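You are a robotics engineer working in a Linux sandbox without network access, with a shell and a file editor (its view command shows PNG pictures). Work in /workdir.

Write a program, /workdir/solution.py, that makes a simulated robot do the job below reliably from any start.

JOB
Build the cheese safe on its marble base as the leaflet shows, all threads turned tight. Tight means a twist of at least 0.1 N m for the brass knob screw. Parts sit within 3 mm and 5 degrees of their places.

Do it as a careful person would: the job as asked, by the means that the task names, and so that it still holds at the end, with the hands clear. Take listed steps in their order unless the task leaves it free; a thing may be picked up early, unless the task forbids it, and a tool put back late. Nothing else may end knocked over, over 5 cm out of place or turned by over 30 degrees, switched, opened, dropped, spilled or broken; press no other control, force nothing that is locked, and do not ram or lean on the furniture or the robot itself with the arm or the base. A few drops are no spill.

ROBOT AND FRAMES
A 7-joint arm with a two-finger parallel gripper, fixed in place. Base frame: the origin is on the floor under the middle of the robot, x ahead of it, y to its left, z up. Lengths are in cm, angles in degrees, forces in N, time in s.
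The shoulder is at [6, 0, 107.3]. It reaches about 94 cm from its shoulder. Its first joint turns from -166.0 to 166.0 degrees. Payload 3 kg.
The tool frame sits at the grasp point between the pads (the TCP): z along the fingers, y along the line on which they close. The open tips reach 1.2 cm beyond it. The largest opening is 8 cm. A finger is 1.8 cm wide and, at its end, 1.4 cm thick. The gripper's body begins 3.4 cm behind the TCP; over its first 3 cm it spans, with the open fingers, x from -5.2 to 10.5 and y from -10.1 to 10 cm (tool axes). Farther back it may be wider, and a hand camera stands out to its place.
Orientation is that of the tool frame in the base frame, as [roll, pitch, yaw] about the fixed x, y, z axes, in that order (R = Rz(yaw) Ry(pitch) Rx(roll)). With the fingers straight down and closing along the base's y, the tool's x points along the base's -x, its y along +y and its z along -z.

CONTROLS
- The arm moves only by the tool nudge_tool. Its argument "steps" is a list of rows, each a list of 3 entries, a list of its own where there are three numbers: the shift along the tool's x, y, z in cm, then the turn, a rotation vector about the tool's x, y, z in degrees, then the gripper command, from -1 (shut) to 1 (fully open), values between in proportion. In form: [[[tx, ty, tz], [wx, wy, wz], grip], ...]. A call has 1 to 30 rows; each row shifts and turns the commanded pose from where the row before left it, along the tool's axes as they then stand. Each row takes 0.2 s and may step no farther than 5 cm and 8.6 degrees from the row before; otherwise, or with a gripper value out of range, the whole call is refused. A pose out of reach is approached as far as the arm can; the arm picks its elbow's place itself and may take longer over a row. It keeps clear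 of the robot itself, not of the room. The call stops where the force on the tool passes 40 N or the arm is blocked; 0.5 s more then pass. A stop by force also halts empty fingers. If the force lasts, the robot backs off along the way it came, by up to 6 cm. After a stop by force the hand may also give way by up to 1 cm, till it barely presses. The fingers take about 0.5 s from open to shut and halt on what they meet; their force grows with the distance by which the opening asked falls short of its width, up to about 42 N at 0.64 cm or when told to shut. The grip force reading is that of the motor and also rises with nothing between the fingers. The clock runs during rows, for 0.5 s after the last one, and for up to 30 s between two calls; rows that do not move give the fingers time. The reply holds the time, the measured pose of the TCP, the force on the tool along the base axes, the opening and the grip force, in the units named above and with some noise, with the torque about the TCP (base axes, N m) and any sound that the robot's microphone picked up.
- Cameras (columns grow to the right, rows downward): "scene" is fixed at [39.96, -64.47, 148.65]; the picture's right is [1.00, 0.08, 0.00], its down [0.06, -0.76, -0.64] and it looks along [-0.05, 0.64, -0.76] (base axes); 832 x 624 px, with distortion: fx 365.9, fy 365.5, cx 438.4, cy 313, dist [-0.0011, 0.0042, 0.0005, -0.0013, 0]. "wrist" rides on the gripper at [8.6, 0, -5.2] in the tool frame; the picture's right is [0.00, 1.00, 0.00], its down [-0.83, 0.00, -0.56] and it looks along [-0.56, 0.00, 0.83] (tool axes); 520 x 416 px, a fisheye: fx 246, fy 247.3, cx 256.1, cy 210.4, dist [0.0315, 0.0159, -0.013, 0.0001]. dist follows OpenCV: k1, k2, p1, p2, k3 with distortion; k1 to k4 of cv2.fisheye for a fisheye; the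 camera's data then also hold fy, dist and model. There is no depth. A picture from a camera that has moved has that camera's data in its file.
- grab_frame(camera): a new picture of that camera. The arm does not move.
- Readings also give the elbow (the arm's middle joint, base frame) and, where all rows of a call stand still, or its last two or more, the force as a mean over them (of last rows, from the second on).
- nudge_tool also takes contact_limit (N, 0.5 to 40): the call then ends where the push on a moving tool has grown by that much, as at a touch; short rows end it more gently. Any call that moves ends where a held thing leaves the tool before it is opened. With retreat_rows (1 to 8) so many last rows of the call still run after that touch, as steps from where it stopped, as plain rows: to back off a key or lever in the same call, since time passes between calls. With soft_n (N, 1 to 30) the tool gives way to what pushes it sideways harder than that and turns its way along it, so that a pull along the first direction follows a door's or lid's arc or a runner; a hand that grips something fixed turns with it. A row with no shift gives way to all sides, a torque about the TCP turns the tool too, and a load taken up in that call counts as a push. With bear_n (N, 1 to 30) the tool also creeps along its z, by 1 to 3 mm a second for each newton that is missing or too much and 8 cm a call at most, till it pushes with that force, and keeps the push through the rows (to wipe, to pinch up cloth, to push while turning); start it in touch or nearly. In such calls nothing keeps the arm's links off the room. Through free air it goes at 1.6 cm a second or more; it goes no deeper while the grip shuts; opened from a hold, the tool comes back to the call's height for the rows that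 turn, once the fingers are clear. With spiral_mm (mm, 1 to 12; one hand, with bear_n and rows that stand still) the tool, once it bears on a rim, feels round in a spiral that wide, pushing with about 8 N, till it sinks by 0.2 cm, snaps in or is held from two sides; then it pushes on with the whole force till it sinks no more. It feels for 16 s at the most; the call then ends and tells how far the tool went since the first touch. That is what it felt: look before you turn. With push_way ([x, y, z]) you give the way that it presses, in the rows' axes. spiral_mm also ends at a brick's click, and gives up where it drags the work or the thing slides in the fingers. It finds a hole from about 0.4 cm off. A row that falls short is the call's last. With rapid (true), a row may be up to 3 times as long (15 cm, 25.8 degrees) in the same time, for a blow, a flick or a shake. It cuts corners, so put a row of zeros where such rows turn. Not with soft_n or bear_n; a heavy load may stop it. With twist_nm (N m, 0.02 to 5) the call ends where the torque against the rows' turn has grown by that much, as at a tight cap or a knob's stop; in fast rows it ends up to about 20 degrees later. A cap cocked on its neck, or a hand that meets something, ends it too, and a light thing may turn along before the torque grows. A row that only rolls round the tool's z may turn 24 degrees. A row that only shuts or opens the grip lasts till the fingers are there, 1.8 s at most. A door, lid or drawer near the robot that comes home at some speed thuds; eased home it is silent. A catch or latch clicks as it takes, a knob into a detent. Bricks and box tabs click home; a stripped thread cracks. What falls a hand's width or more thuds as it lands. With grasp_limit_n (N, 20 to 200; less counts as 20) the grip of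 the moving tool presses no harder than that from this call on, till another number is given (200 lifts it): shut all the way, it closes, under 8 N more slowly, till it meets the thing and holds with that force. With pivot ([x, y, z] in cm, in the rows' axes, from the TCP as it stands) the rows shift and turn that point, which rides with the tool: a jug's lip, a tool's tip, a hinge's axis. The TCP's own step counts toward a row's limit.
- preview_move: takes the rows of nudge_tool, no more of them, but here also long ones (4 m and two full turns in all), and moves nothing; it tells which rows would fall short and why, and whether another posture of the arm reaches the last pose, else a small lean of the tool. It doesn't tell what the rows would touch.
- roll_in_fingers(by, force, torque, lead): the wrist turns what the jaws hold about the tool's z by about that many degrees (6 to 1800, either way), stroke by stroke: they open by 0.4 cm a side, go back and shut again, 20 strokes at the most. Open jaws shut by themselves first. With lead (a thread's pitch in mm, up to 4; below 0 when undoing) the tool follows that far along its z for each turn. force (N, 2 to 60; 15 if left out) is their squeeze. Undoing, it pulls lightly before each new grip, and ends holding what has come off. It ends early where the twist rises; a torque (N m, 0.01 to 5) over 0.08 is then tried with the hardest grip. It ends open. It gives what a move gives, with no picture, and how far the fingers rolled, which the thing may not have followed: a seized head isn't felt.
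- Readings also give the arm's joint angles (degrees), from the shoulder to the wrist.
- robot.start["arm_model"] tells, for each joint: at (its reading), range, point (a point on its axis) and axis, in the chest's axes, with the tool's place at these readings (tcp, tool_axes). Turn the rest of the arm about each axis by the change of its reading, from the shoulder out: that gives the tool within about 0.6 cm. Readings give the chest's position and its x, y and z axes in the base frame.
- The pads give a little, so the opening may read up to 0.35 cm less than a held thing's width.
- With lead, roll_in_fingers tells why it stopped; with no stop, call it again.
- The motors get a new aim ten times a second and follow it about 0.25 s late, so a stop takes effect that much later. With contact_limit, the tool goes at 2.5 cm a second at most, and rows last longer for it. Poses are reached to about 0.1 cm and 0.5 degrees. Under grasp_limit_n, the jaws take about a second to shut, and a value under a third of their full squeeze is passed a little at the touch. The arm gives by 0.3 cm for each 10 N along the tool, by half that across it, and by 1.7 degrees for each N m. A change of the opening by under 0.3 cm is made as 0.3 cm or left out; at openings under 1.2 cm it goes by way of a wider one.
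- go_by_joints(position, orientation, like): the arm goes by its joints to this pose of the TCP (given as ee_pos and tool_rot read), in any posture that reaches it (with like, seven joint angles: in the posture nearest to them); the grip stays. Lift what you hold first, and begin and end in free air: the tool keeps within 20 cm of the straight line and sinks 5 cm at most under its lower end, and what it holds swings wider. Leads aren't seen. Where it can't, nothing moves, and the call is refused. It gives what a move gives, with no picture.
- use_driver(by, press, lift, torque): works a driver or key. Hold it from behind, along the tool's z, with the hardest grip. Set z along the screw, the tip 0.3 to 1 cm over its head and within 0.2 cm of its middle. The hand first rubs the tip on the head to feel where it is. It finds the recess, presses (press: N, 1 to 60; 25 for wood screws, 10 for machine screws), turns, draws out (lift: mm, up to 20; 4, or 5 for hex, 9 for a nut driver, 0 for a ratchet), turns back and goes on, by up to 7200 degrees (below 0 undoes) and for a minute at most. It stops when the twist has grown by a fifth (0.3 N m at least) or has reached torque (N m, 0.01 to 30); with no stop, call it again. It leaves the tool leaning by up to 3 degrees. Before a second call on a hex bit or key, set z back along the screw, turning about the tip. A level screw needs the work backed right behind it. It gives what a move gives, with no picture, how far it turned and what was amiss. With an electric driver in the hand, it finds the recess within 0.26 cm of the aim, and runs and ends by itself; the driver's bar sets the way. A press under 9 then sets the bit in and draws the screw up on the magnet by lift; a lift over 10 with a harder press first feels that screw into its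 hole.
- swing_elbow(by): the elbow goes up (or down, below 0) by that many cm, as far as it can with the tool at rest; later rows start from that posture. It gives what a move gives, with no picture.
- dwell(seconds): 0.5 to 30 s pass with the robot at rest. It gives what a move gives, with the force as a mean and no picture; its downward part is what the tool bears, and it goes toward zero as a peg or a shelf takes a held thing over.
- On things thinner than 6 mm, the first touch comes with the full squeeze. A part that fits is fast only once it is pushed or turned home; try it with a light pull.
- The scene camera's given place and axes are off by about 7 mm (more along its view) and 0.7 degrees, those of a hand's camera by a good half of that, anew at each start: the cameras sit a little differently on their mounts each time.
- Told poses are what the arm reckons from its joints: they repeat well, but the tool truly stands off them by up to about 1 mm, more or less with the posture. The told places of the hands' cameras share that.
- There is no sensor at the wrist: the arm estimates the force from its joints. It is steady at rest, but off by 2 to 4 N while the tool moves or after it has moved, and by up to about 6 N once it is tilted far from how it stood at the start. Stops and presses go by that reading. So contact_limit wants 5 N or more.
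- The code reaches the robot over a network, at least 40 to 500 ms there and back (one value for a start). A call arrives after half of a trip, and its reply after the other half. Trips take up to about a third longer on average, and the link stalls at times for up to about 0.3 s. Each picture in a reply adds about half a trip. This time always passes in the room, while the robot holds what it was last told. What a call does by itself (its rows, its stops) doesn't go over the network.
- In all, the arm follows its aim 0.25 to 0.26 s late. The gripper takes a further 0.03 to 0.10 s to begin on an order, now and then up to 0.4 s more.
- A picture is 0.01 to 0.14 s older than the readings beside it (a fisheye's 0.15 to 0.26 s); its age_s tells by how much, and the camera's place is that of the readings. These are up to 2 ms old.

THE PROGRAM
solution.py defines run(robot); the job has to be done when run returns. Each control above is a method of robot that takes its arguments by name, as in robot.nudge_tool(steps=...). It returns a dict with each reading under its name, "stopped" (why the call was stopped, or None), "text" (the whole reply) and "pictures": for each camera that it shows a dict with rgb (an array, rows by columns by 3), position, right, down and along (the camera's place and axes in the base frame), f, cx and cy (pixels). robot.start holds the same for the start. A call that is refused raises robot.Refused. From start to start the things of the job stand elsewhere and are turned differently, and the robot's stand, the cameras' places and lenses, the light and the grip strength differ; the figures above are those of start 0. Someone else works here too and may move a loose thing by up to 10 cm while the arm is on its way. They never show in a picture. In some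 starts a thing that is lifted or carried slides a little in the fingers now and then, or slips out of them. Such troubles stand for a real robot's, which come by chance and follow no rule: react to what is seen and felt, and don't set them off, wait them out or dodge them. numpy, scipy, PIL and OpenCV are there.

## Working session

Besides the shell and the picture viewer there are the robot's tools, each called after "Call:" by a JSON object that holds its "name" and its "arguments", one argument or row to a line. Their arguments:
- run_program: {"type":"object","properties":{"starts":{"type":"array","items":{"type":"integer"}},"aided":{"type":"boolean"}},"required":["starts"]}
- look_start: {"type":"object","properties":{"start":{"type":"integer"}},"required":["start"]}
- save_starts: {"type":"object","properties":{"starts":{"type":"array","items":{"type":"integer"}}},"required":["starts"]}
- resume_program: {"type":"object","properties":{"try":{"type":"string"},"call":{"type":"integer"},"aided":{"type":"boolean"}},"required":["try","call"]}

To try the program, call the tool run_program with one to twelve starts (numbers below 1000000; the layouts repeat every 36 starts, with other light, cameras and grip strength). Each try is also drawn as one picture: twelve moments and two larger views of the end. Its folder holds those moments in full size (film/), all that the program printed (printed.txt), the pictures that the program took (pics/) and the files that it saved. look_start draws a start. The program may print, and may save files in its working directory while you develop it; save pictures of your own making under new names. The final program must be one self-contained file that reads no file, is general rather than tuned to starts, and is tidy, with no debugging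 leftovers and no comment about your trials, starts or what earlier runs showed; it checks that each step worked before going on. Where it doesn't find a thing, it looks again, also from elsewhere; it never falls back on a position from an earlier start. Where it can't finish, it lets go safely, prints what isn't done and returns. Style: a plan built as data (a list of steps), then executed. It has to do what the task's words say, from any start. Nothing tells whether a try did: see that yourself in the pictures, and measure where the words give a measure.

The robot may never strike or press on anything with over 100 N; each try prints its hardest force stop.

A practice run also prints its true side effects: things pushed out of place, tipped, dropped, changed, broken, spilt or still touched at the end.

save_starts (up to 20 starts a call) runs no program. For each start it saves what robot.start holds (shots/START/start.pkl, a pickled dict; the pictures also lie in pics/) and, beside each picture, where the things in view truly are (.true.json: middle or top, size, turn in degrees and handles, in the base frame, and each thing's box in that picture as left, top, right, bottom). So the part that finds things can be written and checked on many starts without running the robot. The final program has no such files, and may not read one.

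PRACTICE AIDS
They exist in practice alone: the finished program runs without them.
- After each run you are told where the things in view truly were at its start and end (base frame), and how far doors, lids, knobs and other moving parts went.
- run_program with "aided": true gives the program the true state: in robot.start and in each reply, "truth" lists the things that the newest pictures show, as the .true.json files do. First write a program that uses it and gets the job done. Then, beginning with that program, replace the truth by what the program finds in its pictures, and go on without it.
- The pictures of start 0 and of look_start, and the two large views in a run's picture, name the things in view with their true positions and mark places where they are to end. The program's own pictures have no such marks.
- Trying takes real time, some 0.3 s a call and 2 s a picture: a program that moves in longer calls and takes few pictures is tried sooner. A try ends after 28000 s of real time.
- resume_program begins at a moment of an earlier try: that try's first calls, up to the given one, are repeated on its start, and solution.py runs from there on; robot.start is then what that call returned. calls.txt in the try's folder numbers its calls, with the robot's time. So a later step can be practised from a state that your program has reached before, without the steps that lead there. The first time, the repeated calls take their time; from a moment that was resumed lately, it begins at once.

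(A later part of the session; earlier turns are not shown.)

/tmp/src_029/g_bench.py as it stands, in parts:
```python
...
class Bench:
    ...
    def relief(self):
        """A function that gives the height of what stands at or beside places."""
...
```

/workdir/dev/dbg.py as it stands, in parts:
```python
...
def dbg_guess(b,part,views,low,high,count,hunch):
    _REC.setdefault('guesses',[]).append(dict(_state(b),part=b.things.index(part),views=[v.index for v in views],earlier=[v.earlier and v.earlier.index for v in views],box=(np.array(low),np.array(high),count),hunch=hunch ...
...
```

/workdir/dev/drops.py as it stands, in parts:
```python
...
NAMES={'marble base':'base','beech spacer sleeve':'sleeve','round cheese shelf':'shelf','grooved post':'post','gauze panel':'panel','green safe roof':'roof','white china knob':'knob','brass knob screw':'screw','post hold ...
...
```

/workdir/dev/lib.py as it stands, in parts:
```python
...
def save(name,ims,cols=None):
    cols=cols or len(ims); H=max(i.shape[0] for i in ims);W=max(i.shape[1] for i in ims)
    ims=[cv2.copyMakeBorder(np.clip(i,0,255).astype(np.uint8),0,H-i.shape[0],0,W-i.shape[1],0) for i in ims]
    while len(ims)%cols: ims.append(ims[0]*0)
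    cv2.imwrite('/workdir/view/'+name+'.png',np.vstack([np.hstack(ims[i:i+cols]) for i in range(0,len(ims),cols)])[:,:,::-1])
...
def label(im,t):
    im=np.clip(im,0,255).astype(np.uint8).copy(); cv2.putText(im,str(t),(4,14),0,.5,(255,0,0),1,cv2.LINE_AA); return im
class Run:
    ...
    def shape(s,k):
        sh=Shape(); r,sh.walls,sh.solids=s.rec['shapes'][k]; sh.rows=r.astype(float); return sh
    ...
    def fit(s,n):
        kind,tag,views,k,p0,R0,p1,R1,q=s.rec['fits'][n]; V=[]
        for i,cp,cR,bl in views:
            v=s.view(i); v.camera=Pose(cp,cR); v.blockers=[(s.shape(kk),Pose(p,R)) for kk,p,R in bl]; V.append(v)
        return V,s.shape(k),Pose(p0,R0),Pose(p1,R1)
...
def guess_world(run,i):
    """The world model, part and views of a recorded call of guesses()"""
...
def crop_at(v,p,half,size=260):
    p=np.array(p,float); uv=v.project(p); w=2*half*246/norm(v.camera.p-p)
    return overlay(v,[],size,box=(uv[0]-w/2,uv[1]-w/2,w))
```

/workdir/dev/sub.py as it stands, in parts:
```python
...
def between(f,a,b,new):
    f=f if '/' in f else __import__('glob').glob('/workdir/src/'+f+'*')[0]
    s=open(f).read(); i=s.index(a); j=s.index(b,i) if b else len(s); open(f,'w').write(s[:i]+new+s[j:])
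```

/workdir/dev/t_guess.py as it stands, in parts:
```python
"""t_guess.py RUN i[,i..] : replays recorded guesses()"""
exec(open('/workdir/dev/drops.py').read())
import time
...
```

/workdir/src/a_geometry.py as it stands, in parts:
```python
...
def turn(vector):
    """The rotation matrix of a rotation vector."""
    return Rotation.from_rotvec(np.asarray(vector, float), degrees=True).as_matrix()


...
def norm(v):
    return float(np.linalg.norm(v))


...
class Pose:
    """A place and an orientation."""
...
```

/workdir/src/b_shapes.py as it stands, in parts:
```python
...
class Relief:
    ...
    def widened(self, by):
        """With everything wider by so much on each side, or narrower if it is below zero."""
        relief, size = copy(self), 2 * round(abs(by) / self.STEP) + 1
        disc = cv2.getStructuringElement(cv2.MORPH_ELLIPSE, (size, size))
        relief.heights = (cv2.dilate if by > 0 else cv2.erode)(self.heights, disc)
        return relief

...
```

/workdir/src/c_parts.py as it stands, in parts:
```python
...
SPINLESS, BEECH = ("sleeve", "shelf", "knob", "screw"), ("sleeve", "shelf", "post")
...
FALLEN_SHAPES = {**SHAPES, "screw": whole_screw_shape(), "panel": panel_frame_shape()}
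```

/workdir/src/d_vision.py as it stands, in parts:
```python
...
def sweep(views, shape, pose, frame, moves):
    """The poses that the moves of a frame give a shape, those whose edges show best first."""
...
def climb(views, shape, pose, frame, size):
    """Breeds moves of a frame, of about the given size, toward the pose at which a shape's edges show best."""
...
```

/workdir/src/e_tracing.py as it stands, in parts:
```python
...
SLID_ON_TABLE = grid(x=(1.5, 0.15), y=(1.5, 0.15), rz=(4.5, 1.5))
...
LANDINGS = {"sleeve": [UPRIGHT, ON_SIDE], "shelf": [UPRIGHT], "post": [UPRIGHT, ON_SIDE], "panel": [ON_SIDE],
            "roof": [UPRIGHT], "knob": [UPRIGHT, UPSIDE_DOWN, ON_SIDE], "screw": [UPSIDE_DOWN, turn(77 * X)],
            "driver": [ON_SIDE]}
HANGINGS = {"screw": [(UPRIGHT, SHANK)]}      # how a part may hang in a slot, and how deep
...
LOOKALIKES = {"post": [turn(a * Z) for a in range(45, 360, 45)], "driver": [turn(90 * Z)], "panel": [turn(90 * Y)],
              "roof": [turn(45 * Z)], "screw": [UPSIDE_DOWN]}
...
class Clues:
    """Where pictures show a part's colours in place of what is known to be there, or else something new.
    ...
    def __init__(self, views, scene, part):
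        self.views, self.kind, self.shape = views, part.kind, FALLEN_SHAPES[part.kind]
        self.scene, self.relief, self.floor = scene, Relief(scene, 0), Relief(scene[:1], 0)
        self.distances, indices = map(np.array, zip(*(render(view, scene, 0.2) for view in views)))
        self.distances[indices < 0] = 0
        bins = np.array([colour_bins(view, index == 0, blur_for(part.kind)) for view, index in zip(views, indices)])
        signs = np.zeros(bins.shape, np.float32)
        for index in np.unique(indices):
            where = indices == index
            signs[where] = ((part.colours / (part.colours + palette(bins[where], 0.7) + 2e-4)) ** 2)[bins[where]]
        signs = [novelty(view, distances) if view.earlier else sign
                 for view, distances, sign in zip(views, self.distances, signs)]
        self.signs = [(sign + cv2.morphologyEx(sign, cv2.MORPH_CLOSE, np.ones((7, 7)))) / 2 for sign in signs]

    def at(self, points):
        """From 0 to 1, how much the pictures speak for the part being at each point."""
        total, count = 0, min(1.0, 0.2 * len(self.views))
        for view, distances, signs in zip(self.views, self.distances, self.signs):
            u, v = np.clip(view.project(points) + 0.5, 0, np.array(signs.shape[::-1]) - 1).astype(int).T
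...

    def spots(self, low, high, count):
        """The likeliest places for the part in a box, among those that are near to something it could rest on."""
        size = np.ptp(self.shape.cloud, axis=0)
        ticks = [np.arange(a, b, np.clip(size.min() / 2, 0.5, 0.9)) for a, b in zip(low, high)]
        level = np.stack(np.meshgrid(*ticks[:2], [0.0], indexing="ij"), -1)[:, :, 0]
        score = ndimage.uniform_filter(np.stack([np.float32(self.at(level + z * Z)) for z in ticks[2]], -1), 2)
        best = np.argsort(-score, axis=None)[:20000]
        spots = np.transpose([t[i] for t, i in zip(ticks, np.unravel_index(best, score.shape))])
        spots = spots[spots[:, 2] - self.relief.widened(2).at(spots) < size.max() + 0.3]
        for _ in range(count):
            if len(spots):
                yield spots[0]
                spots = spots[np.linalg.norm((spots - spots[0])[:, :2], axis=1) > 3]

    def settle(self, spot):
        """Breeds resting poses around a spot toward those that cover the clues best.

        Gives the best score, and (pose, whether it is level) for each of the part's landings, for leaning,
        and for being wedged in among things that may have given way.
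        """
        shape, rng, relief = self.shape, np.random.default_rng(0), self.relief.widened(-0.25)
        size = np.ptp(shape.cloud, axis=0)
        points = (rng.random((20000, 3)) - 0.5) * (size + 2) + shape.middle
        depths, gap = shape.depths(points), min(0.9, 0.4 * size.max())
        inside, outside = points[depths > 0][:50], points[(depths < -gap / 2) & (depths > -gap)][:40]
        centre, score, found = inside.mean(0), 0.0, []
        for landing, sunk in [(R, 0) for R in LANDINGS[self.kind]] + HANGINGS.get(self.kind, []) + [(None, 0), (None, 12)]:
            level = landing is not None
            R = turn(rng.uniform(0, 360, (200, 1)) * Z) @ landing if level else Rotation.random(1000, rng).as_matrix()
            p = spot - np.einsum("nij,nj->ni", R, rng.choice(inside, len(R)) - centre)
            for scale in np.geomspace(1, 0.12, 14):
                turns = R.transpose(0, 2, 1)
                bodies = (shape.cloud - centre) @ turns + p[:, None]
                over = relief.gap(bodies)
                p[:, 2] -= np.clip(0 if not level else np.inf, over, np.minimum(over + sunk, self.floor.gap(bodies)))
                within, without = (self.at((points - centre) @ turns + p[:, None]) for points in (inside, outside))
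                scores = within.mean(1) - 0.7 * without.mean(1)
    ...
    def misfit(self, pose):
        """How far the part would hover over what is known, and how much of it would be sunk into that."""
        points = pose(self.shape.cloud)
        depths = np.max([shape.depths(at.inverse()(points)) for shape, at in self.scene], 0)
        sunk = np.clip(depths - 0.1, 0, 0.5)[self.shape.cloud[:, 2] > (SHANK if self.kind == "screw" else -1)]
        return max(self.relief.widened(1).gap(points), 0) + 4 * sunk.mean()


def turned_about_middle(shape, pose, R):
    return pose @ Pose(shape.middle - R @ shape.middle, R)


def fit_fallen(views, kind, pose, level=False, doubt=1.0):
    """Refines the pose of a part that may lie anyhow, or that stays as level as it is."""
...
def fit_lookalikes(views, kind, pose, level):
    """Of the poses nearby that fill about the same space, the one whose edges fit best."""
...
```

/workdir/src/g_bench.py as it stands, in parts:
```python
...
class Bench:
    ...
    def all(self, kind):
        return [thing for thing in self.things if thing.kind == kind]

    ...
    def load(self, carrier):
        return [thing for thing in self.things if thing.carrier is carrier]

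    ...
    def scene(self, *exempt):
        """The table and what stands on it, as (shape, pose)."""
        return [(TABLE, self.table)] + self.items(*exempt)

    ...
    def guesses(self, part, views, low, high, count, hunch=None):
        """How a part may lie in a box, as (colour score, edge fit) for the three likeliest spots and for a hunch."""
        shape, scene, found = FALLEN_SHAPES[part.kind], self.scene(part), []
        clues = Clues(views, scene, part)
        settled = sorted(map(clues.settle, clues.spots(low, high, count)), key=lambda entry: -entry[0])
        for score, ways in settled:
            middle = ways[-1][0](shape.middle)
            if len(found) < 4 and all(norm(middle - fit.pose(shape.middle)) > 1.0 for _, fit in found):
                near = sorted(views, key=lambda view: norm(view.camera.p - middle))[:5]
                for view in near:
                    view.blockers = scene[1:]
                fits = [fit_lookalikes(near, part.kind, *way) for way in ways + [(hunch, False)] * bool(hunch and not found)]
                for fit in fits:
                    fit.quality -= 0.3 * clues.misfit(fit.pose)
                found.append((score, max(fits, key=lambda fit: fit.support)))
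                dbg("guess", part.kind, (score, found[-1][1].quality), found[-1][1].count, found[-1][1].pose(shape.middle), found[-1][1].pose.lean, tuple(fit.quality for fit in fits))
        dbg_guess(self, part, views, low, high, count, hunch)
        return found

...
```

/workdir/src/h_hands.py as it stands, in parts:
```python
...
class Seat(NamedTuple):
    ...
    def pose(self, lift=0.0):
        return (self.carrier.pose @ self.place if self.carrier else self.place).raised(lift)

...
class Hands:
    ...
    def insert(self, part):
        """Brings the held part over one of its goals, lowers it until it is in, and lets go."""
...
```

```bash
cd /workdir; cat src/d_vision.py
```

```text
# ------------------------------------------------------------------------------------ vision

def hand_shape(opening):
    """The fingers and the palm in the tool's frame, as far as they block the wrist camera."""
    hand, inner = Shape().block((-30, -30, -30), (2.6, 30, -3.7)), opening / 2
    for side in (1, -1):
        for half, near, far, low, high in ((1.0, 0.0, 1.5, -1.2, 1.25), (1.15, 0.5, 2.4, -2.2, -0.3),
                                           (1.3, 0.2, 3.0, -4.0, -1.6)):
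            ys = sorted((side * (inner + near), side * (inner + far)))
            hand.block((-half, ys[0], low), (half, ys[1], high))
    return hand


def told_camera(picture):
    axes = np.array([picture[name] for name in ("right", "down", "along")], float).T
    return Pose(picture["position"], Rotation.from_matrix(axes).as_matrix())


def edge_strength(step, contrast):
    """How strong a step in colour is, where it is of the expected kind."""
    grey = step.mean(-1, keepdims=True)
    plain = np.sqrt(3 * grey[..., 0] ** 2 + 4 * ((step - grey) ** 2).sum(-1))
    return np.where(contrast.any(-1), np.maximum((step * contrast).sum(-1), 0), plain)


class View:
    """A wrist picture with the tool's pose and the camera's mount on the tool."""

    def __init__(self, picture, tool, opening, mount):
        self.image = cv2.GaussianBlur(picture["rgb"].astype(np.float32), (0, 0), 0.7)
        self.focal = np.array([picture["f"], picture["fy"]])
        self.centre = np.array([picture["cx"], picture["cy"]])
        self.distortion = np.r_[1, picture["dist"]][::-1]
        self.tool, self.hand = tool, hand_shape(opening)
        self.blockers = []              # (shape, pose) of known things that may be in the way
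        self.earlier = None             # a view from the same pose
        self.camera = tool @ mount

    def imagined(self, tool, blockers):
        """The same camera on the tool at another pose, to foresee what it would show."""
        view = copy(self)
        view.tool, view.camera, view.blockers = tool, tool @ self.tool.inverse() @ self.camera, blockers
        return view

    def project(self, points, camera=None):
        q = (camera or self.camera).inverse()(points)
        radius = np.hypot(q[..., 0], q[..., 1]) + 1e-12
        angle = np.arctan2(radius, q[..., 2])
        scale = angle * np.polyval(self.distortion, np.minimum(angle, 1.6) ** 2) / radius
        return q[..., :2] * scale[..., None] * self.focal + self.centre

    def rays(self, uv):
        """The directions in which pixels look."""
        flat, angles = (uv - self.centre) / self.focal, np.linspace(0, 1.6, 200)
        angle = np.interp(np.linalg.norm(flat, axis=1), angles * np.polyval(self.distortion, angles ** 2), angles)
        return np.c_[unit(flat) * np.sin(angle)[:, None], np.cos(angle)] @ self.camera.R.T

    def frames(self, uv):
        """Which pixels lie well inside the picture and its round field."""
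        half = np.array(self.image.shape[1::-1]) / 2
        return (np.abs(uv - half) < half - 6).all(-1) & (np.linalg.norm(uv - half, axis=-1) < half[0] - 8)

    def shows(self, points):
        """Which points lie in the picture and are not behind the hand or a blocker."""
        inside = self.frames(self.project(points))
        for shape, pose in [(self.hand, self.tool)] + self.blockers:
            back = pose.inverse()
            inside[inside] = ~shape.hides(back(self.camera.p), back(points[inside]), 0.11)
        return inside

    def sample(self, uv, image=None):
        uv = np.asarray(uv, np.float32)
        return cv2.remap(self.image if image is None else image, uv[..., 0], uv[..., 1],
                         cv2.INTER_CUBIC, borderMode=cv2.BORDER_REPLICATE)

    def sight(self, shape, pose):
        """The edges of a shape that this view should show: points, normals in the picture, contrasts."""
        eye = pose.inverse()(self.camera.p)
        rows = shape.edges(eye)
        rows = rows[~shape.hides(eye, rows[:, :3], -0.03)]
        points = pose(rows[:, :3])
        keep = self.shows(points)
        rows, points = rows[keep], points[keep]
        uv = self.project(points)
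        along = self.project(points + 0.02 * rows[:, 3:6] @ pose.R.T) - uv
        inward = self.project(points + 0.02 * rows[:, 6:9] @ pose.R.T) - uv
        normals = unit(along)[:, ::-1] * (1, -1)
        normals *= np.where((normals * inward).sum(1) < 0, -1, 1)[:, None]
        return rows[:, :3], uv, normals, rows[:, 9:]

    def profiles(self, uv, normals, contrasts, reach):
        """How strongly an edge shows at each half pixel along each normal, from -reach to reach."""
        offsets = np.arange(-reach - 0.5, reach + 0.75, 0.5)
        line = uv[:, None] + offsets[None, :, None] * normals[:, None]
        side = normals[:, None, ::-1] * (1, -1)
        colours = sum(self.sample(line + s * side) for s in (-1.2, 0, 1.2)) / 3
        return offsets[1:-1], edge_strength(colours[:, 2:] - colours[:, :-2], contrasts[:, None])

    def match(self, uv, normals, contrasts, reach):
        """The best edge along each normal: its offset in pixels and its strength."""
        offsets, strength = self.profiles(uv, normals, contrasts, reach + 0.5)
        left, middle, right = strength[:, :-2], strength[:, 1:-1], strength[:, 2:]
        peaks = np.where((middle >= left) & (middle > right), middle, 0)
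        best = (np.sqrt(peaks) * np.exp(-0.5 * (offsets[1:-1] / reach) ** 2)).argmax(1)
        i = np.arange(len(uv))
        a, b, c = left[i, best], middle[i, best], right[i, best]
        fine = np.clip(0.5 * (a - c) / np.minimum(a - 2 * b + c, -1e-6), -0.5, 0.5)
        return offsets[1:-1][best] + 0.5 * fine, peaks[i, best]


class Fit:
    """The outcome of an edge fit."""

    def __init__(self, x, errors, strengths):
        self.x, self.count = x, len(errors)
        self.agreeing = (np.abs(errors) < 0.8) & (strengths > 2.5)
        self.quality = float(self.agreeing.mean()) if self.count else 0.0
        self.pose = None

    @property
    def support(self):
        """How many more points agree than chance would give."""
        return (self.quality - 0.45) * self.count


def fit_edges(sightings, spread, reaches, start=None):
    """Fits parameters x, whose prior is zero with the given spread, to the edges in the pictures.

    Each sighting is (view, shape, place); place(x) gives the shape's pose and the camera's.
    """
    spread = np.array(spread, float)
    free = np.flatnonzero(spread > 0)
    x = np.zeros(len(spread)) if start is None else np.array(start, float)
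    errors = strengths = np.zeros(0)
    for reach in reaches:
        found = []
        for view, shape, place in sightings:
            pose, view.camera = place(x)
            points, uv, normals, contrasts = view.sight(shape, pose)
            if len(points):
                offsets, strength = view.match(uv, normals, contrasts, reach)
                found.append((view, place, points, normals, (uv * normals).sum(1) + offsets, strength))
        if not found:
            return Fit(x, np.zeros(0), np.zeros(0))

        def residuals(x):
            parts = []
            for view, place, points, normals, aims, _ in found:
                pose, camera = place(x)
                parts.append((view.project(pose(points), camera) * normals).sum(1) - aims)
            return np.concatenate(parts)

        strengths = np.concatenate([entry[-1] for entry in found])
        errors = residuals(x)
        slopes = np.array([residuals(x + 1e-3 * np.eye(len(x))[i]) - errors for i in free]).T / 1e-3
        trust = strengths ** 2 / (strengths ** 2 + 36)
        prior, step = spread[free] ** -2, np.zeros(len(free))
        for scale in np.geomspace(reach, max(0.35, reach / 5), 6):
            weights = trust / (1 + ((errors + slopes @ step) / scale) ** 2) ** 2
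            step = -np.linalg.solve(slopes.T @ (slopes * weights[:, None]) + np.diag(prior),
                                    slopes.T @ (weights * errors) + prior * x[free])
        x[free] += step
        errors = errors + slopes @ step
    return Fit(x, errors, strengths)


def grid(**axes):
    """All combinations of shifts (x, y, z) and turns (rx, ry, rz), each given as (extent, step)."""
    ticks = [np.arange(-extent, extent + step / 2, step) for extent, step in
             (axes.get(name, (0, 1)) for name in ("x", "y", "z", "rx", "ry", "rz"))]
    return np.stack(np.meshgrid(*ticks), -1).reshape(-1, 6)


def edge_scorer(views, shape, pose, frame):
    """A function that tells how well a shape's edges show after each of some moves of a frame."""
    within, sights = frame.inverse() @ pose, []
    for view in views:
        points, _, normals, contrasts = view.sight(shape, pose)
        pick = np.random.default_rng(0).permutation(len(points))[:200 // len(views)]
        if len(pick):
            sights.append((view, within(points[pick]), normals[pick], contrasts[pick]))

    def scores(moves, width=1.5):
        turns, total = turn(moves[:, 3:]).transpose(0, 2, 1), np.zeros(len(moves))
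        for view, points, normals, contrasts in sights:
            uv = view.project(frame(points @ turns + moves[:, None, :3]))
            strength = edge_strength(view.sample(uv + width * normals) - view.sample(uv - width * normals), contrasts)
            total += (strength ** 2 / (strength ** 2 + 15 ** 2)).sum(1)
        return total

    return scores


def sweep(views, shape, pose, frame, moves):
    """The poses that the moves of a frame give a shape, those whose edges show best first."""
    scorer = edge_scorer(views, shape, pose, frame)
    scores = np.concatenate([scorer(batch) for batch in np.array_split(moves, len(moves) // 1000 + 1)])
    while scores.max() > 0:
        best = moves[scores.argmax()]
        yield frame.varied(best) @ frame.inverse() @ pose
        scores[(np.abs(moves - best) <= 0.21 * np.ptp(moves, axis=0)).all(1)] = 0


def climb(views, shape, pose, frame, size):
    """Breeds moves of a frame, of about the given size, toward the pose at which a shape's edges show best."""
    scorer, rng, best = edge_scorer(views, shape, pose, frame), np.random.default_rng(0), np.zeros((30, 6))
    for scale in np.geomspace(1, 0.12, 7):
        moves = np.vstack([best, np.tile(best, (19, 1)) + scale * np.array(size) * rng.normal(size=(570, 6))])
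        best = moves[np.argsort(-scorer(moves, 1.5 + 1.5 * scale), kind="stable")[:30]]
    return frame.varied(best[0]) @ frame.inverse() @ pose


def fit_pose(views, shape, pose, spread, frame=None, moves=None, enough=0.88, reaches=(4, 3, 2, 1.5, 1.5)):
    """Refines a shape's pose. The spread says how far it may shift and turn in the given frame.

    Where that doesn't fit well enough, it starts again from the most promising of the moves.
    """
    frame = frame or pose
    within = frame.inverse() @ pose

    def refine(start):
        origin = start @ within.inverse()
        fit = fit_edges([(view, shape, lambda x, view=view: (origin.varied(x) @ within, view.camera))
                         for view in views], spread, reaches)
        fit.pose = origin.varied(fit.x) @ within
        return fit

    near = refine(pose)
    if moves is None or near.quality >= enough:
        return near
    others = [refine(start) for start in islice(sweep(views, shape, pose, frame, moves), 3)]
    return max([near] + others, key=lambda fit: fit.quality + 0.05 * (fit is near))
```

```bash
cd /workdir; cat dev/lib.py | sed -n 30,95p; cat dev/drops.py; sed -n 66,110p src/c_parts.py; sed -n 125,144p src/c_parts.py
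```

```text
    return im
np.set_printoptions(suppress=True,precision=3,linewidth=150)
def S(p,s=1,sy=None): return Pose(p,np.diag([s,s if sy is None else sy,1]))
def views_of(run):
    out=[]; p=pickle.load(open('/workdir/shots/0/start.pkl','rb'))['pictures']['wrist']
    for tag,im,tp,tR,w,mp,mR in pickle.load(open(glob.glob(f'/workdir/runs/{run}*/views.pkl')[0],'rb')):
        v=View(dict(p,rgb=im),Pose(tp,tR),w,Pose(mp,mR)); v.tag=tag; out.append(v)
    return out
def label(im,t):
    im=np.clip(im,0,255).astype(np.uint8).copy(); cv2.putText(im,str(t),(4,14),0,.5,(255,0,0),1,cv2.LINE_AA); return im
class Run:
    def __init__(s,name):
        s.dir=glob.glob(f'/workdir/runs/{name}')[0]; s.rec=pickle.load(open(s.dir+'/rec.pkl','rb')); s.pics=sorted(glob.glob(s.dir+'/pics/*_wrist.png'),key=lambda f:int(f.split('/')[-1].split('_')[0]))
    def shape(s,k):
        sh=Shape(); r,sh.walls,sh.solids=s.rec['shapes'][k]; sh.rows=r.astype(float); return sh
    def view(s,i,mount=None):
        m=s.rec['views'][i]; im=cv2.imread(s.pics[len(s.pics)-len(s.rec['views'])+i])[:,:,::-1]
        v=View(dict(rgb=im,f=m['f'][0],fy=m['f'][1],cx=m['c'][0],cy=m['c'][1],dist=m['dist'][::-1][1:]),Pose(*m['tool']),m['width'],mount or Pose(*s.rec['steps'][-1]['mount'])); v.truth=m['truth']; v.index=i; return v
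    def fit(s,n):
        kind,tag,views,k,p0,R0,p1,R1,q=s.rec['fits'][n]; V=[]
        for i,cp,cR,bl in views:
            v=s.view(i); v.camera=Pose(cp,cR); v.blockers=[(s.shape(kk),Pose(p,R)) for kk,p,R in bl]; V.append(v)
        return V,s.shape(k),Pose(p0,R0),Pose(p1,R1)
    def show(s,n,size=450,**k):
        V,sh,_,p=s.fit(n); return label(overlay(V[0],[(sh,p)],size,**k),f"{s.dir[14:]} fit{n} q{s.rec['fits'][n][-1]:.2f}")
class FakeArm:
    pose=aim=Pose([40,30,100],DOWN); width=opening=8.0
def table_of(R,st):
    if isinstance(st['table'][2],tuple): return Pose(*st['table'][2])
    import json,os
    f='/workdir/dev/tables.pkl'; T=pickle.load(open(f,'rb')) if os.path.exists(f) else {}; s=int(R.dir.split('start')[-1])%36
    if s not in T:
        R=Run(sorted(d for d in glob.glob(f'/workdir/runs/02[5-9]_start{s}') if len(glob.glob(d+'/pics/*_wrist.png'))>25)[0].split('/')[-1]); arm=FakeArm(); arm.mount=Pose(*st['mount']); b=Bench(arm); b.table_z,b.table_tint=st['table'][:2]
        b.find_table(b.chart([R.view(i) for i in range(13)])); T[s]=(b.table.p,b.table.R); pickle.dump(T,open(f,'wb'))
    return Pose(*T[s])
def world(run,name):
    """A Hands object with the world model of a run at a step"""
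    R=Run(run); st=[s for s in R.rec['steps'] if s['name'].startswith(name)][-1]; arm=FakeArm(); arm.mount=Pose(*st['mount']); b=Bench(arm); b.table_z,b.table_tint=st['table'][:2]; b.table=table_of(R,st)
    b.things=[Thing(k,Pose(*p)) for k,p,_ in st['things']]
    for t,(_,_,c) in zip(b.things,st['things']): t.carrier=None if c is None else arm if c<0 else b.things[c]
    for t,(l,f,c,h) in zip(b.things,st.get('extra',[])):
        t.lost,t.fallen=l,f; t.home=h and Seat(b.things[h[0]],Pose(*h[1]),h[2],h[3])
        if c: t.colours=np.zeros(np.prod(BINS),np.float32); t.colours[c[0]]=c[1]
    return R,b,Hands(b)
def explain(h,tool,opening,others):
    gaps={}
    for t in h.bench.standing():
        c=clearance(tool,opening,t.pose(t.shape.cloud))
        if c<2: gaps[t.kind]=round(min(c,gaps.get(t.kind,9)),2)
    return 'reach %.2f room %.2f roll %.0f tip %.2f'%(spare_reach(tool),h.bench.table_gap(tool(BODY_CLOUD)),spare_roll(tool),h.tip_gap([tool],opening,others)),{k:float(v) for k,v in gaps.items()}
def guess_world(run,i):
    """The world model, part and views of a recorded call of guesses()"""
    R=Run(run); st=R.rec['guesses'][i]; arm=FakeArm(); arm.mount=Pose(*st['mount']); b=Bench(arm); b.table_z,b.table_tint=st['table'][:2]; b.table=Pose(*st['table'][2])
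    b.things=[Thing(k,Pose(*p)) for k,p,_ in st['things']]
    for t,(_,_,c) in zip(b.things,st['things']): t.carrier=None if c is None else arm if c<0 else b.things[c]
    for t,(l,f,c,h) in zip(b.things,st['extra']):
        t.lost,t.fallen=l,f; t.home=h and Seat(b.things[h[0]],Pose(*h[1]),h[2],h[3])
        if c: t.colours=np.zeros(np.prod(BINS),np.float32); t.colours[c[0]]=c[1]
    V=[R.view(j,arm.mount) for j in st['views']]; part=b.things[st['part']]
    for v,e in zip(V,st.get('earlier',[])):
        if e is not None:
            v.earlier=R.view(e,arm.mount); b.memory[part]=[]; v.earlier.image[render(v.earlier,[(part.shape,part.home.pose())],.4)[1]==0]=np.nan
    return R,b,part,V,st
def crop_at(v,p,half,size=260):
    p=np.array(p,float); uv=v.project(p); w=2*half*246/norm(v.camera.p-p)
    return overlay(v,[],size,box=(uv[0]-w/2,uv[1]-w/2,w))
exec(open('/workdir/dev/lib.py').read())
NAMES={'marble base':'base','beech spacer sleeve':'sleeve','round cheese shelf':'shelf','grooved post':'post','gauze panel':'panel','green safe roof':'roof','white china knob':'knob','brass knob screw':'screw','post holder':'stand','panel holder':'rack','screwdriver holder':'block','cross screwdriver':'driver'}
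def cases(run):
    R=Run(run); st=R.rec['steps']; out={}
    for i,s in enumerate(st):
        if not s['name'].startswith('look'): continue
        k=s['name'][5:]; end=st[i+1]['call'] if i+1<len(st) else 1e9
        idx=[j for j,v in enumerate(R.rec['views']) if s['call']<v['call']<=end]
        loose=[t for t in s['things'] if t[0]==k and t[2] is None]
        if not idx or not loose or k not in R.rec['portrait']: continue
        held=[Pose(*t[1]) for t in s['things'] if t[0]==k and t[2] not in(None,-1)]
        T=[t for j in idx for t in R.rec['views'][j]['truth'] if NAMES.get(t['name'])==k]
        if k in('post','panel'):
            car=[Pose(*s['things'][t[2]][1])@Pose(*t[1]) for t in s['things'] if t[0]==k and t[2] is not None]
            T=[t for t in T if min(norm(np.array(t['centre'][:2])-c.p[:2]) for c in car)>1.5 or t['tilt']>20 and k=='post']
        out[k]=dict(step=s,idx=idx,truth=T[0] if T else None,fell=Pose(*loose[0][1]),portrait=R.rec['portrait'][k])
    return R,out
RUNS=[d.split('/')[-1] for d in sorted(glob.glob('/workdir/runs/027*'))]
def crop(R,c,half=None,size=260):
    p=np.array(c['truth']['centre']); V=[R.view(j) for j in c['idx']]
    v=max(V,key=lambda v:v.shows(p[None])[0]*100-norm(v.camera.p-p)); uv=v.project(p); w=2*half*246/norm(v.camera.p-p)
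    return overlay(v,[],size,box=(uv[0]-w/2,uv[1]-w/2,w))
    shape.ring(0.75, 0, 24, DARK).ring(1.68, 0, 24).wall([(0, 1.7), (KNOB_HIGH - 0.3, 1.7)], 0.3, WHITE)
    return shape.drum(1.7, 0, KNOB_HIGH - 0.3).drum(1.4, 0, KNOB_HIGH)


def screw_shape():
    shape = Shape().ring(0.5, SCREW_HIGH - 0.1, 20)
    return shape.drum(0.5, SHANK, SCREW_HIGH - 0.1).drum(0.25, 0, SHANK)


def shank_shape():
    """What shows of the screw while the fingers cover its head."""
    shape = Shape().wall([(0.15, 0.29), (1.05, 0.29)], 0.1).ring(0.28, 0.12, 16).ring(0.5, SHANK, 24)
    return shape.drum(0.28, 0.12, SHANK).drum(0.5, SHANK, SCREW_HIGH - 0.1)


def panel_rim_shape():
    """What shows of a panel that is seen edge on, from over its end toward x."""
    shape, a, t = Shape(), PANEL_LONG / 2, 0.3
    for side in (1, -1):
        shape.line((-a, side * t, PANEL_HIGH), (a, side * t, PANEL_HIGH), 0.9, -side * Y, GREEN)
        shape.line((a, side * t, 0), (a, side * t, PANEL_HIGH), 0.9, -side * Y, GREEN)
    for x, z, inward, contrast in ((a, 0, Z, GREEN), (a, PANEL_HIGH, -X, ANY), (-a, PANEL_HIGH, X, GREEN)):
        shape.line((x, -0.2, z), (x, 0.2, z), 0.03, inward, contrast)
    return shape.block((-a, -t, 0), (a, t, PANEL_HIGH))


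def panel_frame_shape():
    """A panel's four bars, from any side."""
    shape, flat = Shape(), Pose(PANEL_HIGH / 2 * Z, turn(90 * X))
    for z in (-0.3, 0.3):
        shape.outline(rectangle(PANEL_LONG, PANEL_HIGH), z, 0.9, GREEN)
        shape.outline(rectangle(PANEL_LONG - 2 * BAR, PANEL_HIGH - 2 * BAR)[::-1], z, 0.9, GREEN)
    half = np.array([PANEL_LONG / 2, PANEL_HIGH / 2, 0.3])
    for axis in (X, Y):
        inset = (2 * half - BAR) * axis
        shape.block(-half + inset, half).block(-half, half - inset)
    return Shape().include(shape, flat)


def whole_screw_shape():
    return shank_shape().ring(0.5, SCREW_HIGH - 0.1, 20)


def holder_shape(length, width, height):
    shape = Shape().outline(rectangle(length, width), height, 0.4)


def leaflet_shape():
    """Its origin is the middle of its lower edge, and it leans back along y."""
    up = turn(LEAFLET_SLOPE * X) @ Y
    shape = Shape().line(-21 * X, 21 * X, 1.0, up, WHITE)
    for x in (-21, 21):
        shape.line(x * X, x * X + 29.7 * up, 1.0, -np.sign(x) * X, WHITE)
    return shape.include(Shape().block((-21, 0, -0.2), (21, 29.7, 0)), Pose(R=turn(LEAFLET_SLOPE * X)))


SHAPES = {"leaflet": leaflet_shape(), "base": base_shape(), "sleeve": sleeve_shape(), "shelf": shelf_shape(),
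          "post": post_shape(), "panel": panel_shape(), "roof": roof_shape(), "knob": knob_shape(),
          "screw": screw_shape(), "stand": holder_shape(11, 11, 2.2),
          "rack": holder_shape(15, 16, 2.6), "block": holder_shape(6, 11, BLOCK_HIGH),
          "driver": driver_shape()}

TABLE = Shape().outline(rectangle(*2 * TABLE_HALF), 0, 1.5).block((*-TABLE_HALF - 0.2, -9), (*TABLE_HALF + 0.2, 0))
HELD_SHAPES = {**SHAPES, "screw": shank_shape(), "panel": panel_rim_shape()}
FALLEN_SHAPES = {**SHAPES, "screw": whole_screw_shape(), "panel": panel_frame_shape()}
```

```bash
cd /workdir; cat > dev/t_hang.py <<'E'
exec(open('/workdir/dev/drops.py').read())
def dbg(*a): pass
ims=[]
for i in map(int,sys.argv[2].split(',')):
    R,b,part,V,st=guess_world(sys.argv[1],i)
    T=[t for v in V for t in v.truth if NAMES.get(t['name'])=='screw']
    c=np.array(T[0]['centre']); print(i,c,T[0]['tilt'],[bool(v.earlier) for v in V])
    clues=Clues(V,b.scene(part),part)
    for v,s in list(zip(V,clues.signs))[:4]:
        ims.append(label(crop_at(v,c,2.5,200),i)); w=copy(v); w.image=np.repeat(s[...,None]*255,3,-1).astype(np.float32); ims.append(crop_at(w,c,2.5,200))
save('t',ims,8)
E
python3 dev/t_hang.py 054_start18 1,2,4,6,8,10,11
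```

```text
1 [58.8 23.6 74.4] 77 [False, False, False, True, True, True]
2 [68.3 25.1 76.1] 0 [False, False, False]
4 [68.2 24.8 76.1] 0 [False, False, False, True, True, True]
6 [67.1 25.6 76.1] 0 [False, False, False]
8 [67.1 25.6 76.1] 0 [False, False, False, True, True, True]
10 [66.9 25.9 76.1] 0 [False, False, False, True, True, True]
11 [75.  35.4 77.4] 0 [False, False, False]
```

View /workdir/view/t.png

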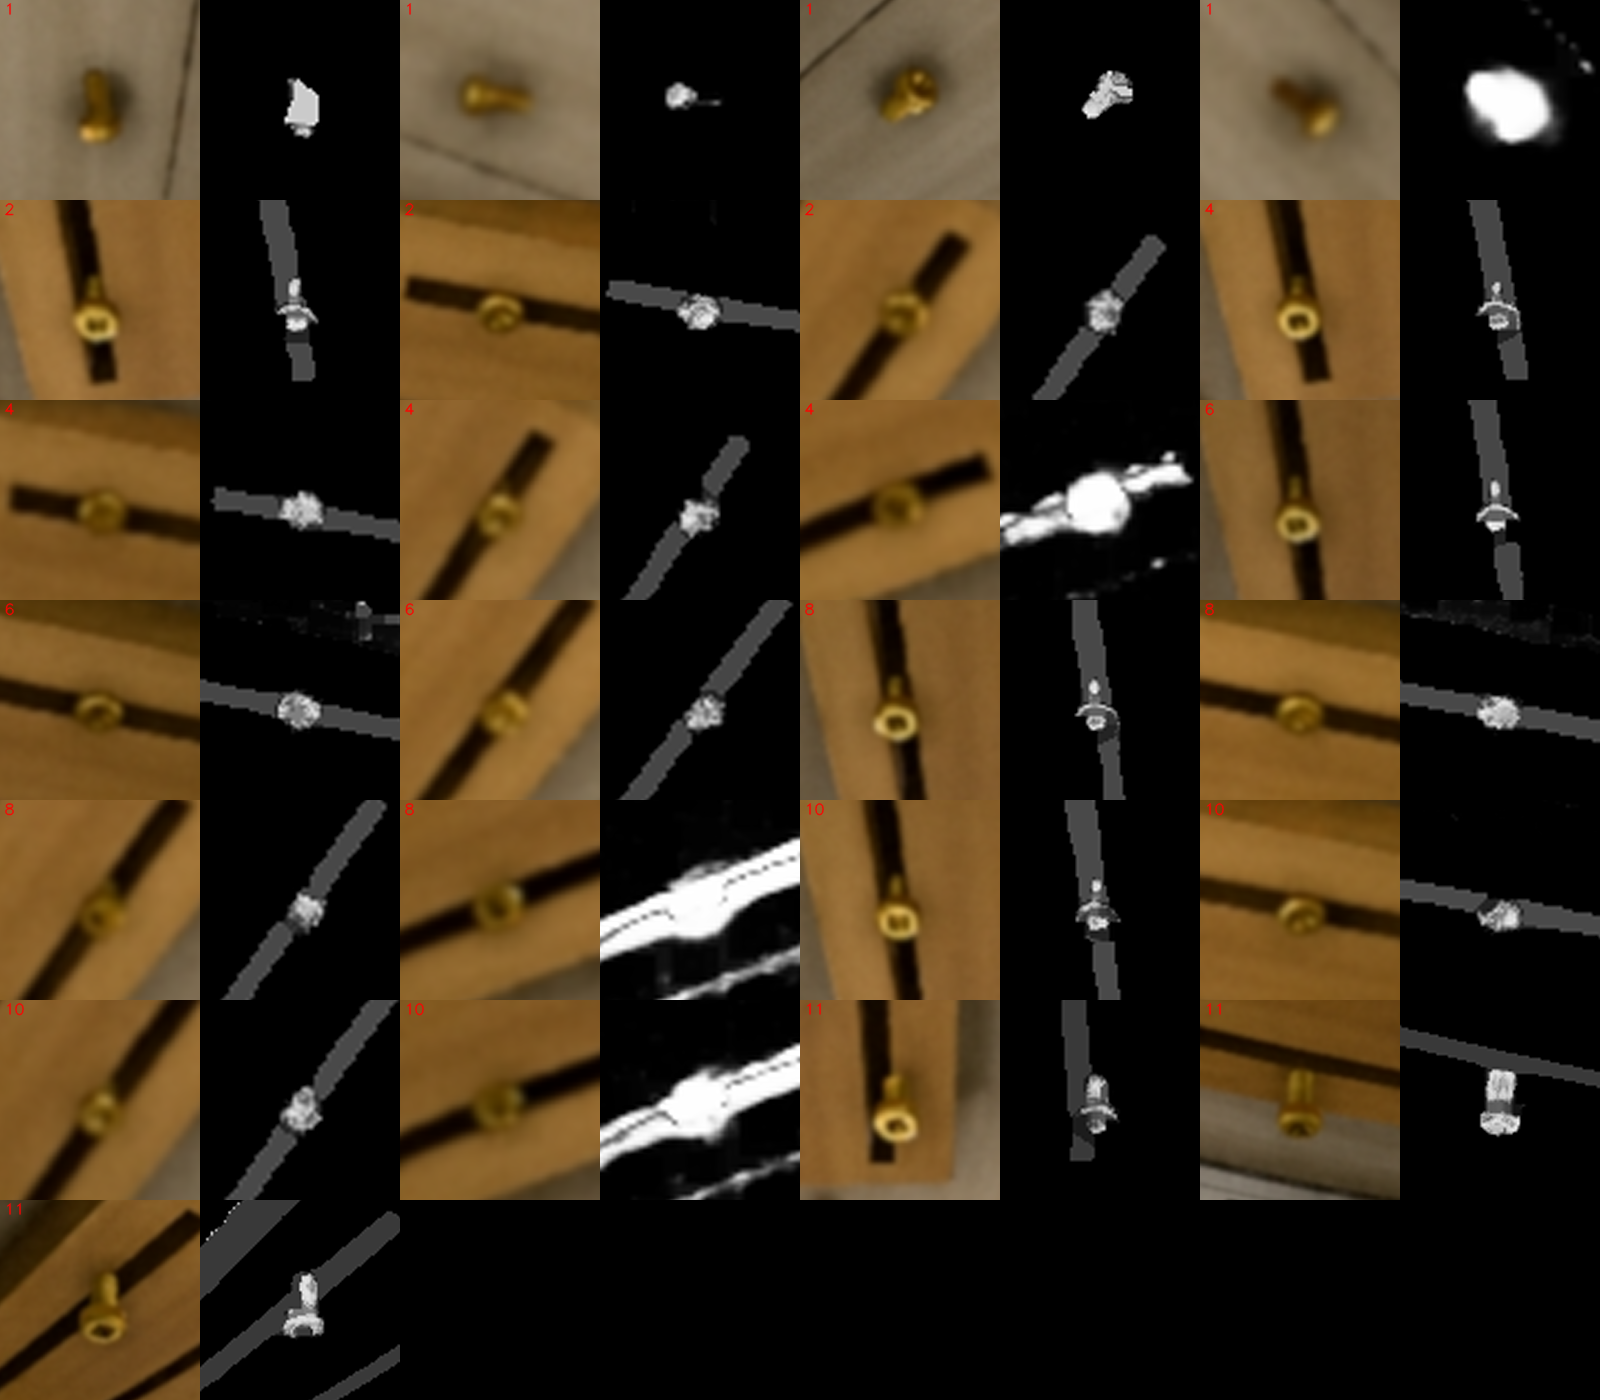

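```bash
cd /workdir; cat > /tmp/ed.py <<'E'
import sys; sys.path.insert(0,'dev'); from sub import *
sub('e_tr','''        self.signs = [(sign + cv2.morphologyEx(sign, cv2.MORPH_CLOSE, np.ones((7, 7)))) / 2 for sign in signs]
''','''        self.signs = [(sign + cv2.morphologyEx(sign, cv2.MORPH_CLOSE, np.ones((7, 7)))) / 2 for sign in signs]
        self.size = np.ptp(self.shape.cloud, axis=0)
        points = (np.random.default_rng(0).random((20000, 3)) - 0.5) * (self.size + 2) + self.shape.middle
        depths, gap = self.shape.depths(points), min(0.9, 0.4 * self.size.max())
        self.inside, self.outside = points[depths > 0], points[(depths < -gap / 2) & (depths > -gap)]
''')
between('e_tr','    def spots(self, low','        level = np.stack','''    def cover(self, pose):
        """How well the part would cover the clues, as far as it is not sunk into something."""
        within, without = (self.at(points[points[:, 2] > self.relief.at(points)])
                           for points in (pose(self.inside[:150]), pose(self.outside[:300])))
        return within.mean() - without.mean() if len(within) and len(without) else 0.0

    def spots(self, low, high, count):
        """The likeliest places for the part in a box, among those that are near to something it could rest on."""
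        size = self.size
        ticks = [np.arange(a, b, np.clip(size.min() / 2, 0.5, 0.9)) for a, b in zip(low, high)]
''')
between('e_tr','        shape, rng, relief = self.shape','            R = turn(rng.uniform','''        shape, size, rng, relief = self.shape, self.size, np.random.default_rng(0), self.relief.widened(-0.25)
        landings = [(R, 0) for R in LANDINGS[self.kind]] + HANGINGS.get(self.kind, []) + [(None, 0), (None, 12)]
        score, found = 0.0, []
        for landing, sunk in landings:
            level = landing is not None
            inside, outside = (points[points[:, 2] > (sunk if level and sunk else -np.inf)][:number]
                               for points, number in ((self.inside, 50), (self.outside, 40)))
            centre = inside.mean(0)
''')
sub('g_b','''                found.append((score, max(fits, key=lambda fit: fit.support)))
''','''                # So few edges show of the screw that those of a slot can outnumber them.
                found.append((score, max(fits, key=lambda fit: fit.quality + clues.cover(fit.pose)
                                         if part.kind == "screw" else fit.support)))
''')
sub('g_b','tuple(fit.quality for fit in fits))','tuple(fit.quality for fit in fits), tuple(clues.cover(fit.pose) for fit in fits), tuple(round(fit.pose.lean) for fit in fits))')
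E
python3 /tmp/ed.py; cat > dev/t_hang.py <<'E'
exec(open('/workdir/dev/drops.py').read())
import time
def dbg(*a): print('     ',*[round(float(x),2) if isinstance(x,(float,np.floating)) else tuple(round(float(y),2) for y in x) if isinstance(x,tuple) else x for x in a])
for i in map(int,sys.argv[2].split(',')):
    R,b,part,V,st=guess_world(sys.argv[1],i)
    T=[t for v in V for t in v.truth if NAMES.get(t['name'])=='screw']
    print(i,T[0]['centre'],T[0]['tilt'])
    if st['hunch']: V=[v for v in V if not v.earlier]
    G=b.guesses(part,V,*st['box'],st['hunch'] and Pose(*st['hunch']))
E
python3 - <<'E'
import pickle
r=pickle.load(open('/workdir/runs/054_start18/rec.pkl','rb'))
print([(i,bool(g['hunch'])) for i,g in enumerate(r['guesses'])])
E
python3 dev/t_hang.py 054_start18 1,2,4,5,6,8,10,11,13,14,16
```

```text
[(0, False), (1, True), (2, True), (3, False), (4, True), (5, True), (6, True), (7, False), (8, True), (9, False), (10, True), (11, True), (12, False), (13, True), (14, True), (15, False), (16, True)]
1 [58.8, 23.6, 74.4] 77
      guess screw (0.48, 0.76) 189 [58.823 23.504 74.461] 74.1 (0.52, 0.76, 0.51, 0.76, 0.75, 0.73) (0.3, 0.36, 0.29, 0.41, 0.41, 0.41) (179.0, 77.0, 179.0, 74.0, 76.0, 78.0)
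2 [68.3, 25.1, 76.1] 0
      guess screw (0.42, 0.72) 60 [68.309 24.954 76.144] 0.23 (0.63, 0.51, 0.72, 0.62, 0.02, 0.19) (0.31, 0.28, 0.35, 0.29, 0.37, 0.32) (180.0, 103.0, 0.0, 10.0, 177.0, 129.0)
4 [68.2, 24.8, 76.1] 0
      guess screw (0.41, 0.78) 104 [67.895 24.779 76.479] 29.53 (0.56, 0.6, 0.7, 0.77, 0.78, 0.37) (0.11, 0.25, 0.32, 0.32, 0.32, 0.11) (1.0, 77.0, 0.0, 25.0, 30.0, 104.0)
      guess screw (0.21, 0.46) 170 [69.21 24.2  76.99] 76.88 (0.37, 0.46, 0.0, 0.36, 0.4) (0.07, 0.09, 0.14, 0.11, 0.11) (180.0, 77.0, 0.0, 100.0, 100.0)
5 [72.2, 32.0, 77.0] 77
      guess screw (0.41, 0.64) 174 [72.217 31.993 77.03 ] 75.88 (0.39, 0.64, 0.03, 0.62, 0.54, 0.6) (0.08, 0.29, 0.27, 0.29, 0.27, 0.13) (0.0, 76.0, 180.0, 74.0, 81.0, 17.0)
6 [67.1, 25.6, 76.1] 0
      guess screw (0.4, 0.78) 60 [67.168 25.46  76.148] 0.35 (0.51, 0.45, 0.78, 0.41, 0.56, 0.27) (0.23, 0.23, 0.32, 0.09, 0.25, 0.04) (179.0, 103.0, 0.0, 86.0, 107.0, 128.0)
8 [67.1, 25.6, 76.1] 0
      guess screw (0.41, 0.68) 102 [66.868 25.575 76.476] 20.98 (0.47, 0.48, 0.13, 0.58, 0.68, -0.08) (0.24, 0.22, 0.41, 0.18, 0.27, 0.03) (179.0, 103.0, 180.0, 77.0, 21.0, 159.0)
10 [66.9, 25.9, 76.1] 0
      guess screw (0.39, 0.46) 162 [66.905 25.789 77.362] 179.82 (0.46, 0.46, 0.09, 0.41, 0.34, -0.09) (0.27, 0.25, 0.28, 0.15, 0.21, 0.07) (180.0, 103.0, 180.0, 87.0, 91.0, 169.0)
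11 [75.0, 35.4, 77.4] 0
      guess screw (0.44, 0.67) 157 [74.966 35.294 77.434] 0.48 (0.67, 0.4, 0.0, 0.69, 0.61, 0.53) (0.34, 0.22, 0.31, 0.32, 0.33, 0.27) (0.0, 103.0, 180.0, 1.0, 4.0, 19.0)
13 [54.5, 37.4, 87.8] 77
      guess screw (0.57, 0.71) 169 [54.518 37.409 87.809] 75.86 (0.45, 0.64, 0.52, 0.66, 0.71, 0.59) (0.35, 0.43, 0.34, 0.46, 0.47, 0.43) (180.0, 76.0, 0.0, 76.0, 76.0, 79.0)
14 [68.1, 25.0, 76.1] 0
      guess screw (0.35, 0.72) 60 [68.158 24.84  76.165] 0.5 (0.44, 0.51, 0.72, 0.61, 0.37, 0.36) (0.22, 0.15, 0.26, 0.26, 0.19, 0.16) (180.0, 103.0, 1.0, 8.0, 70.0, 70.0)
16 [68.1, 25.0, 76.1] 0
      guess screw (0.44, 0.65) 60 [68.161 24.824 76.109] 0.14 (0.47, 0.55, 0.65, 0.61, 0.01, 0.35) (0.11, 0.21, 0.34, 0.3, 0.02, 0.12) (0.0, 77.0, 0.0, 74.0, 140.0, 112.0)
      guess screw (0.2, 0.54) 173 [67.693 25.358 76.986] 77.42 (0.54, 0.54, 0.0, 0.46, 0.47) (0.04, 0.22, 0.14, 0.12, 0.13) (0.0, 77.0, 0.0, 94.0, 93.0)
```

```bash
cd /workdir; cat > /tmp/ed.py <<'E'
import sys; sys.path.insert(0,'dev'); from sub import *
between('e_tr','def fit_lookalikes(','def turn_by_grooves','''def fit_lookalikes(views, kind, merit, pose, level):
    """Of the poses nearby that fill about the same space, the fit with the most merit."""
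    shape, fits = FALLEN_SHAPES[kind], []
    scale = min(1.0, np.ptp(shape.cloud, axis=0).max() / 5)
    for R in [np.eye(3)] + LOOKALIKES.get(kind, []):
        start = turned_about_middle(shape, pose, R)
        frame = Pose(start(shape.middle), None if level else start.R)
        if level:
            start = next(sweep(views, shape, start, frame, scale * SLID_ON_TABLE), start)
        else:
            start = climb(views, shape, start, frame, [0.5 * scale] * 3 + [5, 5, 10 * (kind not in SPINLESS)])
        fits.append(fit_fallen(views, kind, start, level, 0.5))
    return fit_fallen(views, kind, max(fits, key=merit).pose, doubt=0.3)


''')
between('g_b','        settled = sorted(map(clues.settle','        dbg_guess(self','''
        def merit(fit):
            """So few of the screw's edges show that those of a slot could outnumber them."""
            if part.kind != "screw":
                return fit.support
            level = min(abs(fit.pose.lean - lean) for lean in (0, 77, 180)) < 4
            return fit.quality + clues.cover(fit.pose) + 0.15 * level

        for score, ways in sorted(map(clues.settle, clues.spots(low, high, count)), key=lambda entry: -entry[0]):
            middle = ways[-1][0](shape.middle)
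            if len(found) < 4 and all(norm(middle - fit.pose(shape.middle)) > 1.0 for _, fit in found):
                near = sorted(views, key=lambda view: norm(view.camera.p - middle))[:5]
                for view in near:
                    view.blockers = scene[1:]
                ways += [(hunch, False)] if hunch and not found else []
                fits = [fit_lookalikes(near, part.kind, merit, *way) for way in ways]
                for fit in fits:
                    fit.quality -= 0.3 * clues.misfit(fit.pose)
                found.append((score, max(fits, key=merit)))
                dbg("guess", part.kind, (score, found[-1][1].quality), found[-1][1].count, found[-1][1].pose(shape.middle), found[-1][1].pose.lean, tuple(fit.quality for fit in fits), tuple(round(fit.pose.lean) for fit in fits))
''')
E
python3 /tmp/ed.py; python3 dev/t_hang.py 054_start18 1,2,4,5,6,8,10,11,13,14,16
```

```text
1 [58.8, 23.6, 74.4] 77
      guess screw (0.48, 0.76) 189 [58.823 23.504 74.461] 74.1 (0.51, 0.75, 0.48, 0.76, 0.75, 0.73) (179.0, 77.0, 179.0, 74.0, 76.0, 78.0)
2 [68.3, 25.1, 76.1] 0
      guess screw (0.42, 0.75) 60 [68.308 24.956 76.145] 0.22 (0.62, 0.58, 0.75, -0.01, 0.02, 0.19) (180.0, 77.0, 0.0, 170.0, 177.0, 129.0)
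4 [68.2, 24.8, 76.1] 0
      guess screw (0.41, 0.78) 60 [68.22  24.732 76.166] 0.52 (0.5, 0.51, 0.78, 0.77, 0.78, 0.37) (179.0, 77.0, 1.0, 25.0, 30.0, 104.0)
      guess screw (0.21, 0.46) 170 [69.21  24.18  76.992] 76.85 (0.4, 0.46, 0.21, 0.36, 0.4) (180.0, 77.0, 180.0, 100.0, 100.0)
5 [72.2, 32.0, 77.0] 77
      guess screw (0.41, 0.62) 174 [72.16  31.984 77.043] 73.66 (0.45, 0.61, -0.06, 0.62, 0.54, -0.16) (180.0, 76.0, 180.0, 74.0, 81.0, 160.0)
6 [67.1, 25.6, 76.1] 0
      guess screw (0.4, 0.56) 29 [67.101 25.548 76.403] 107.43 (0.45, 0.45, -0.02, 0.41, 0.56, 0.27) (180.0, 77.0, 180.0, 86.0, 107.0, 128.0)
8 [67.1, 25.6, 76.1] 0
      guess screw (0.41, 0.58) 81 [67.02  25.564 76.645] 76.88 (0.48, 0.4, 0.11, 0.58, 0.08, -0.08) (179.0, 77.0, 180.0, 77.0, 150.0, 159.0)
10 [66.9, 25.9, 76.1] 0
      guess screw (0.39, 0.77) 60 [66.895 25.778 76.164] 0.29 (0.48, 0.67, 0.77, 0.41, 0.5, -0.09) (180.0, 77.0, 0.0, 81.0, 77.0, 169.0)
11 [75.0, 35.4, 77.4] 0
      guess screw (0.44, 0.67) 157 [74.967 35.297 77.425] 0.73 (0.67, 0.41, 0.07, 0.69, 0.61, 0.53) (1.0, 103.0, 180.0, 1.0, 4.0, 19.0)
13 [54.5, 37.4, 87.8] 77
      guess screw (0.57, 0.71) 169 [54.518 37.409 87.809] 75.86 (0.32, 0.64, 0.65, 0.66, 0.71, 0.59) (180.0, 76.0, 0.0, 76.0, 76.0, 79.0)
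14 [68.1, 25.0, 76.1] 0
      guess screw (0.35, 0.72) 60 [68.158 24.838 76.164] 0.47 (0.45, 0.46, 0.72, 0.61, 0.37, 0.36) (180.0, 77.0, 0.0, 8.0, 70.0, 70.0)
16 [68.1, 25.0, 76.1] 0
      guess screw (0.44, 0.7) 60 [68.164 24.827 76.112] 0.13 (0.54, 0.53, 0.7, 0.61, 0.64, 0.46) (179.0, 77.0, 0.0, 74.0, 25.0, 92.0)
      guess screw (0.2, 0.52) 176 [68.438 24.8   77.079] 103.09 (0.41, 0.52, 0.47, 0.46, 0.47) (180.0, 103.0, 0.0, 94.0, 93.0)
```

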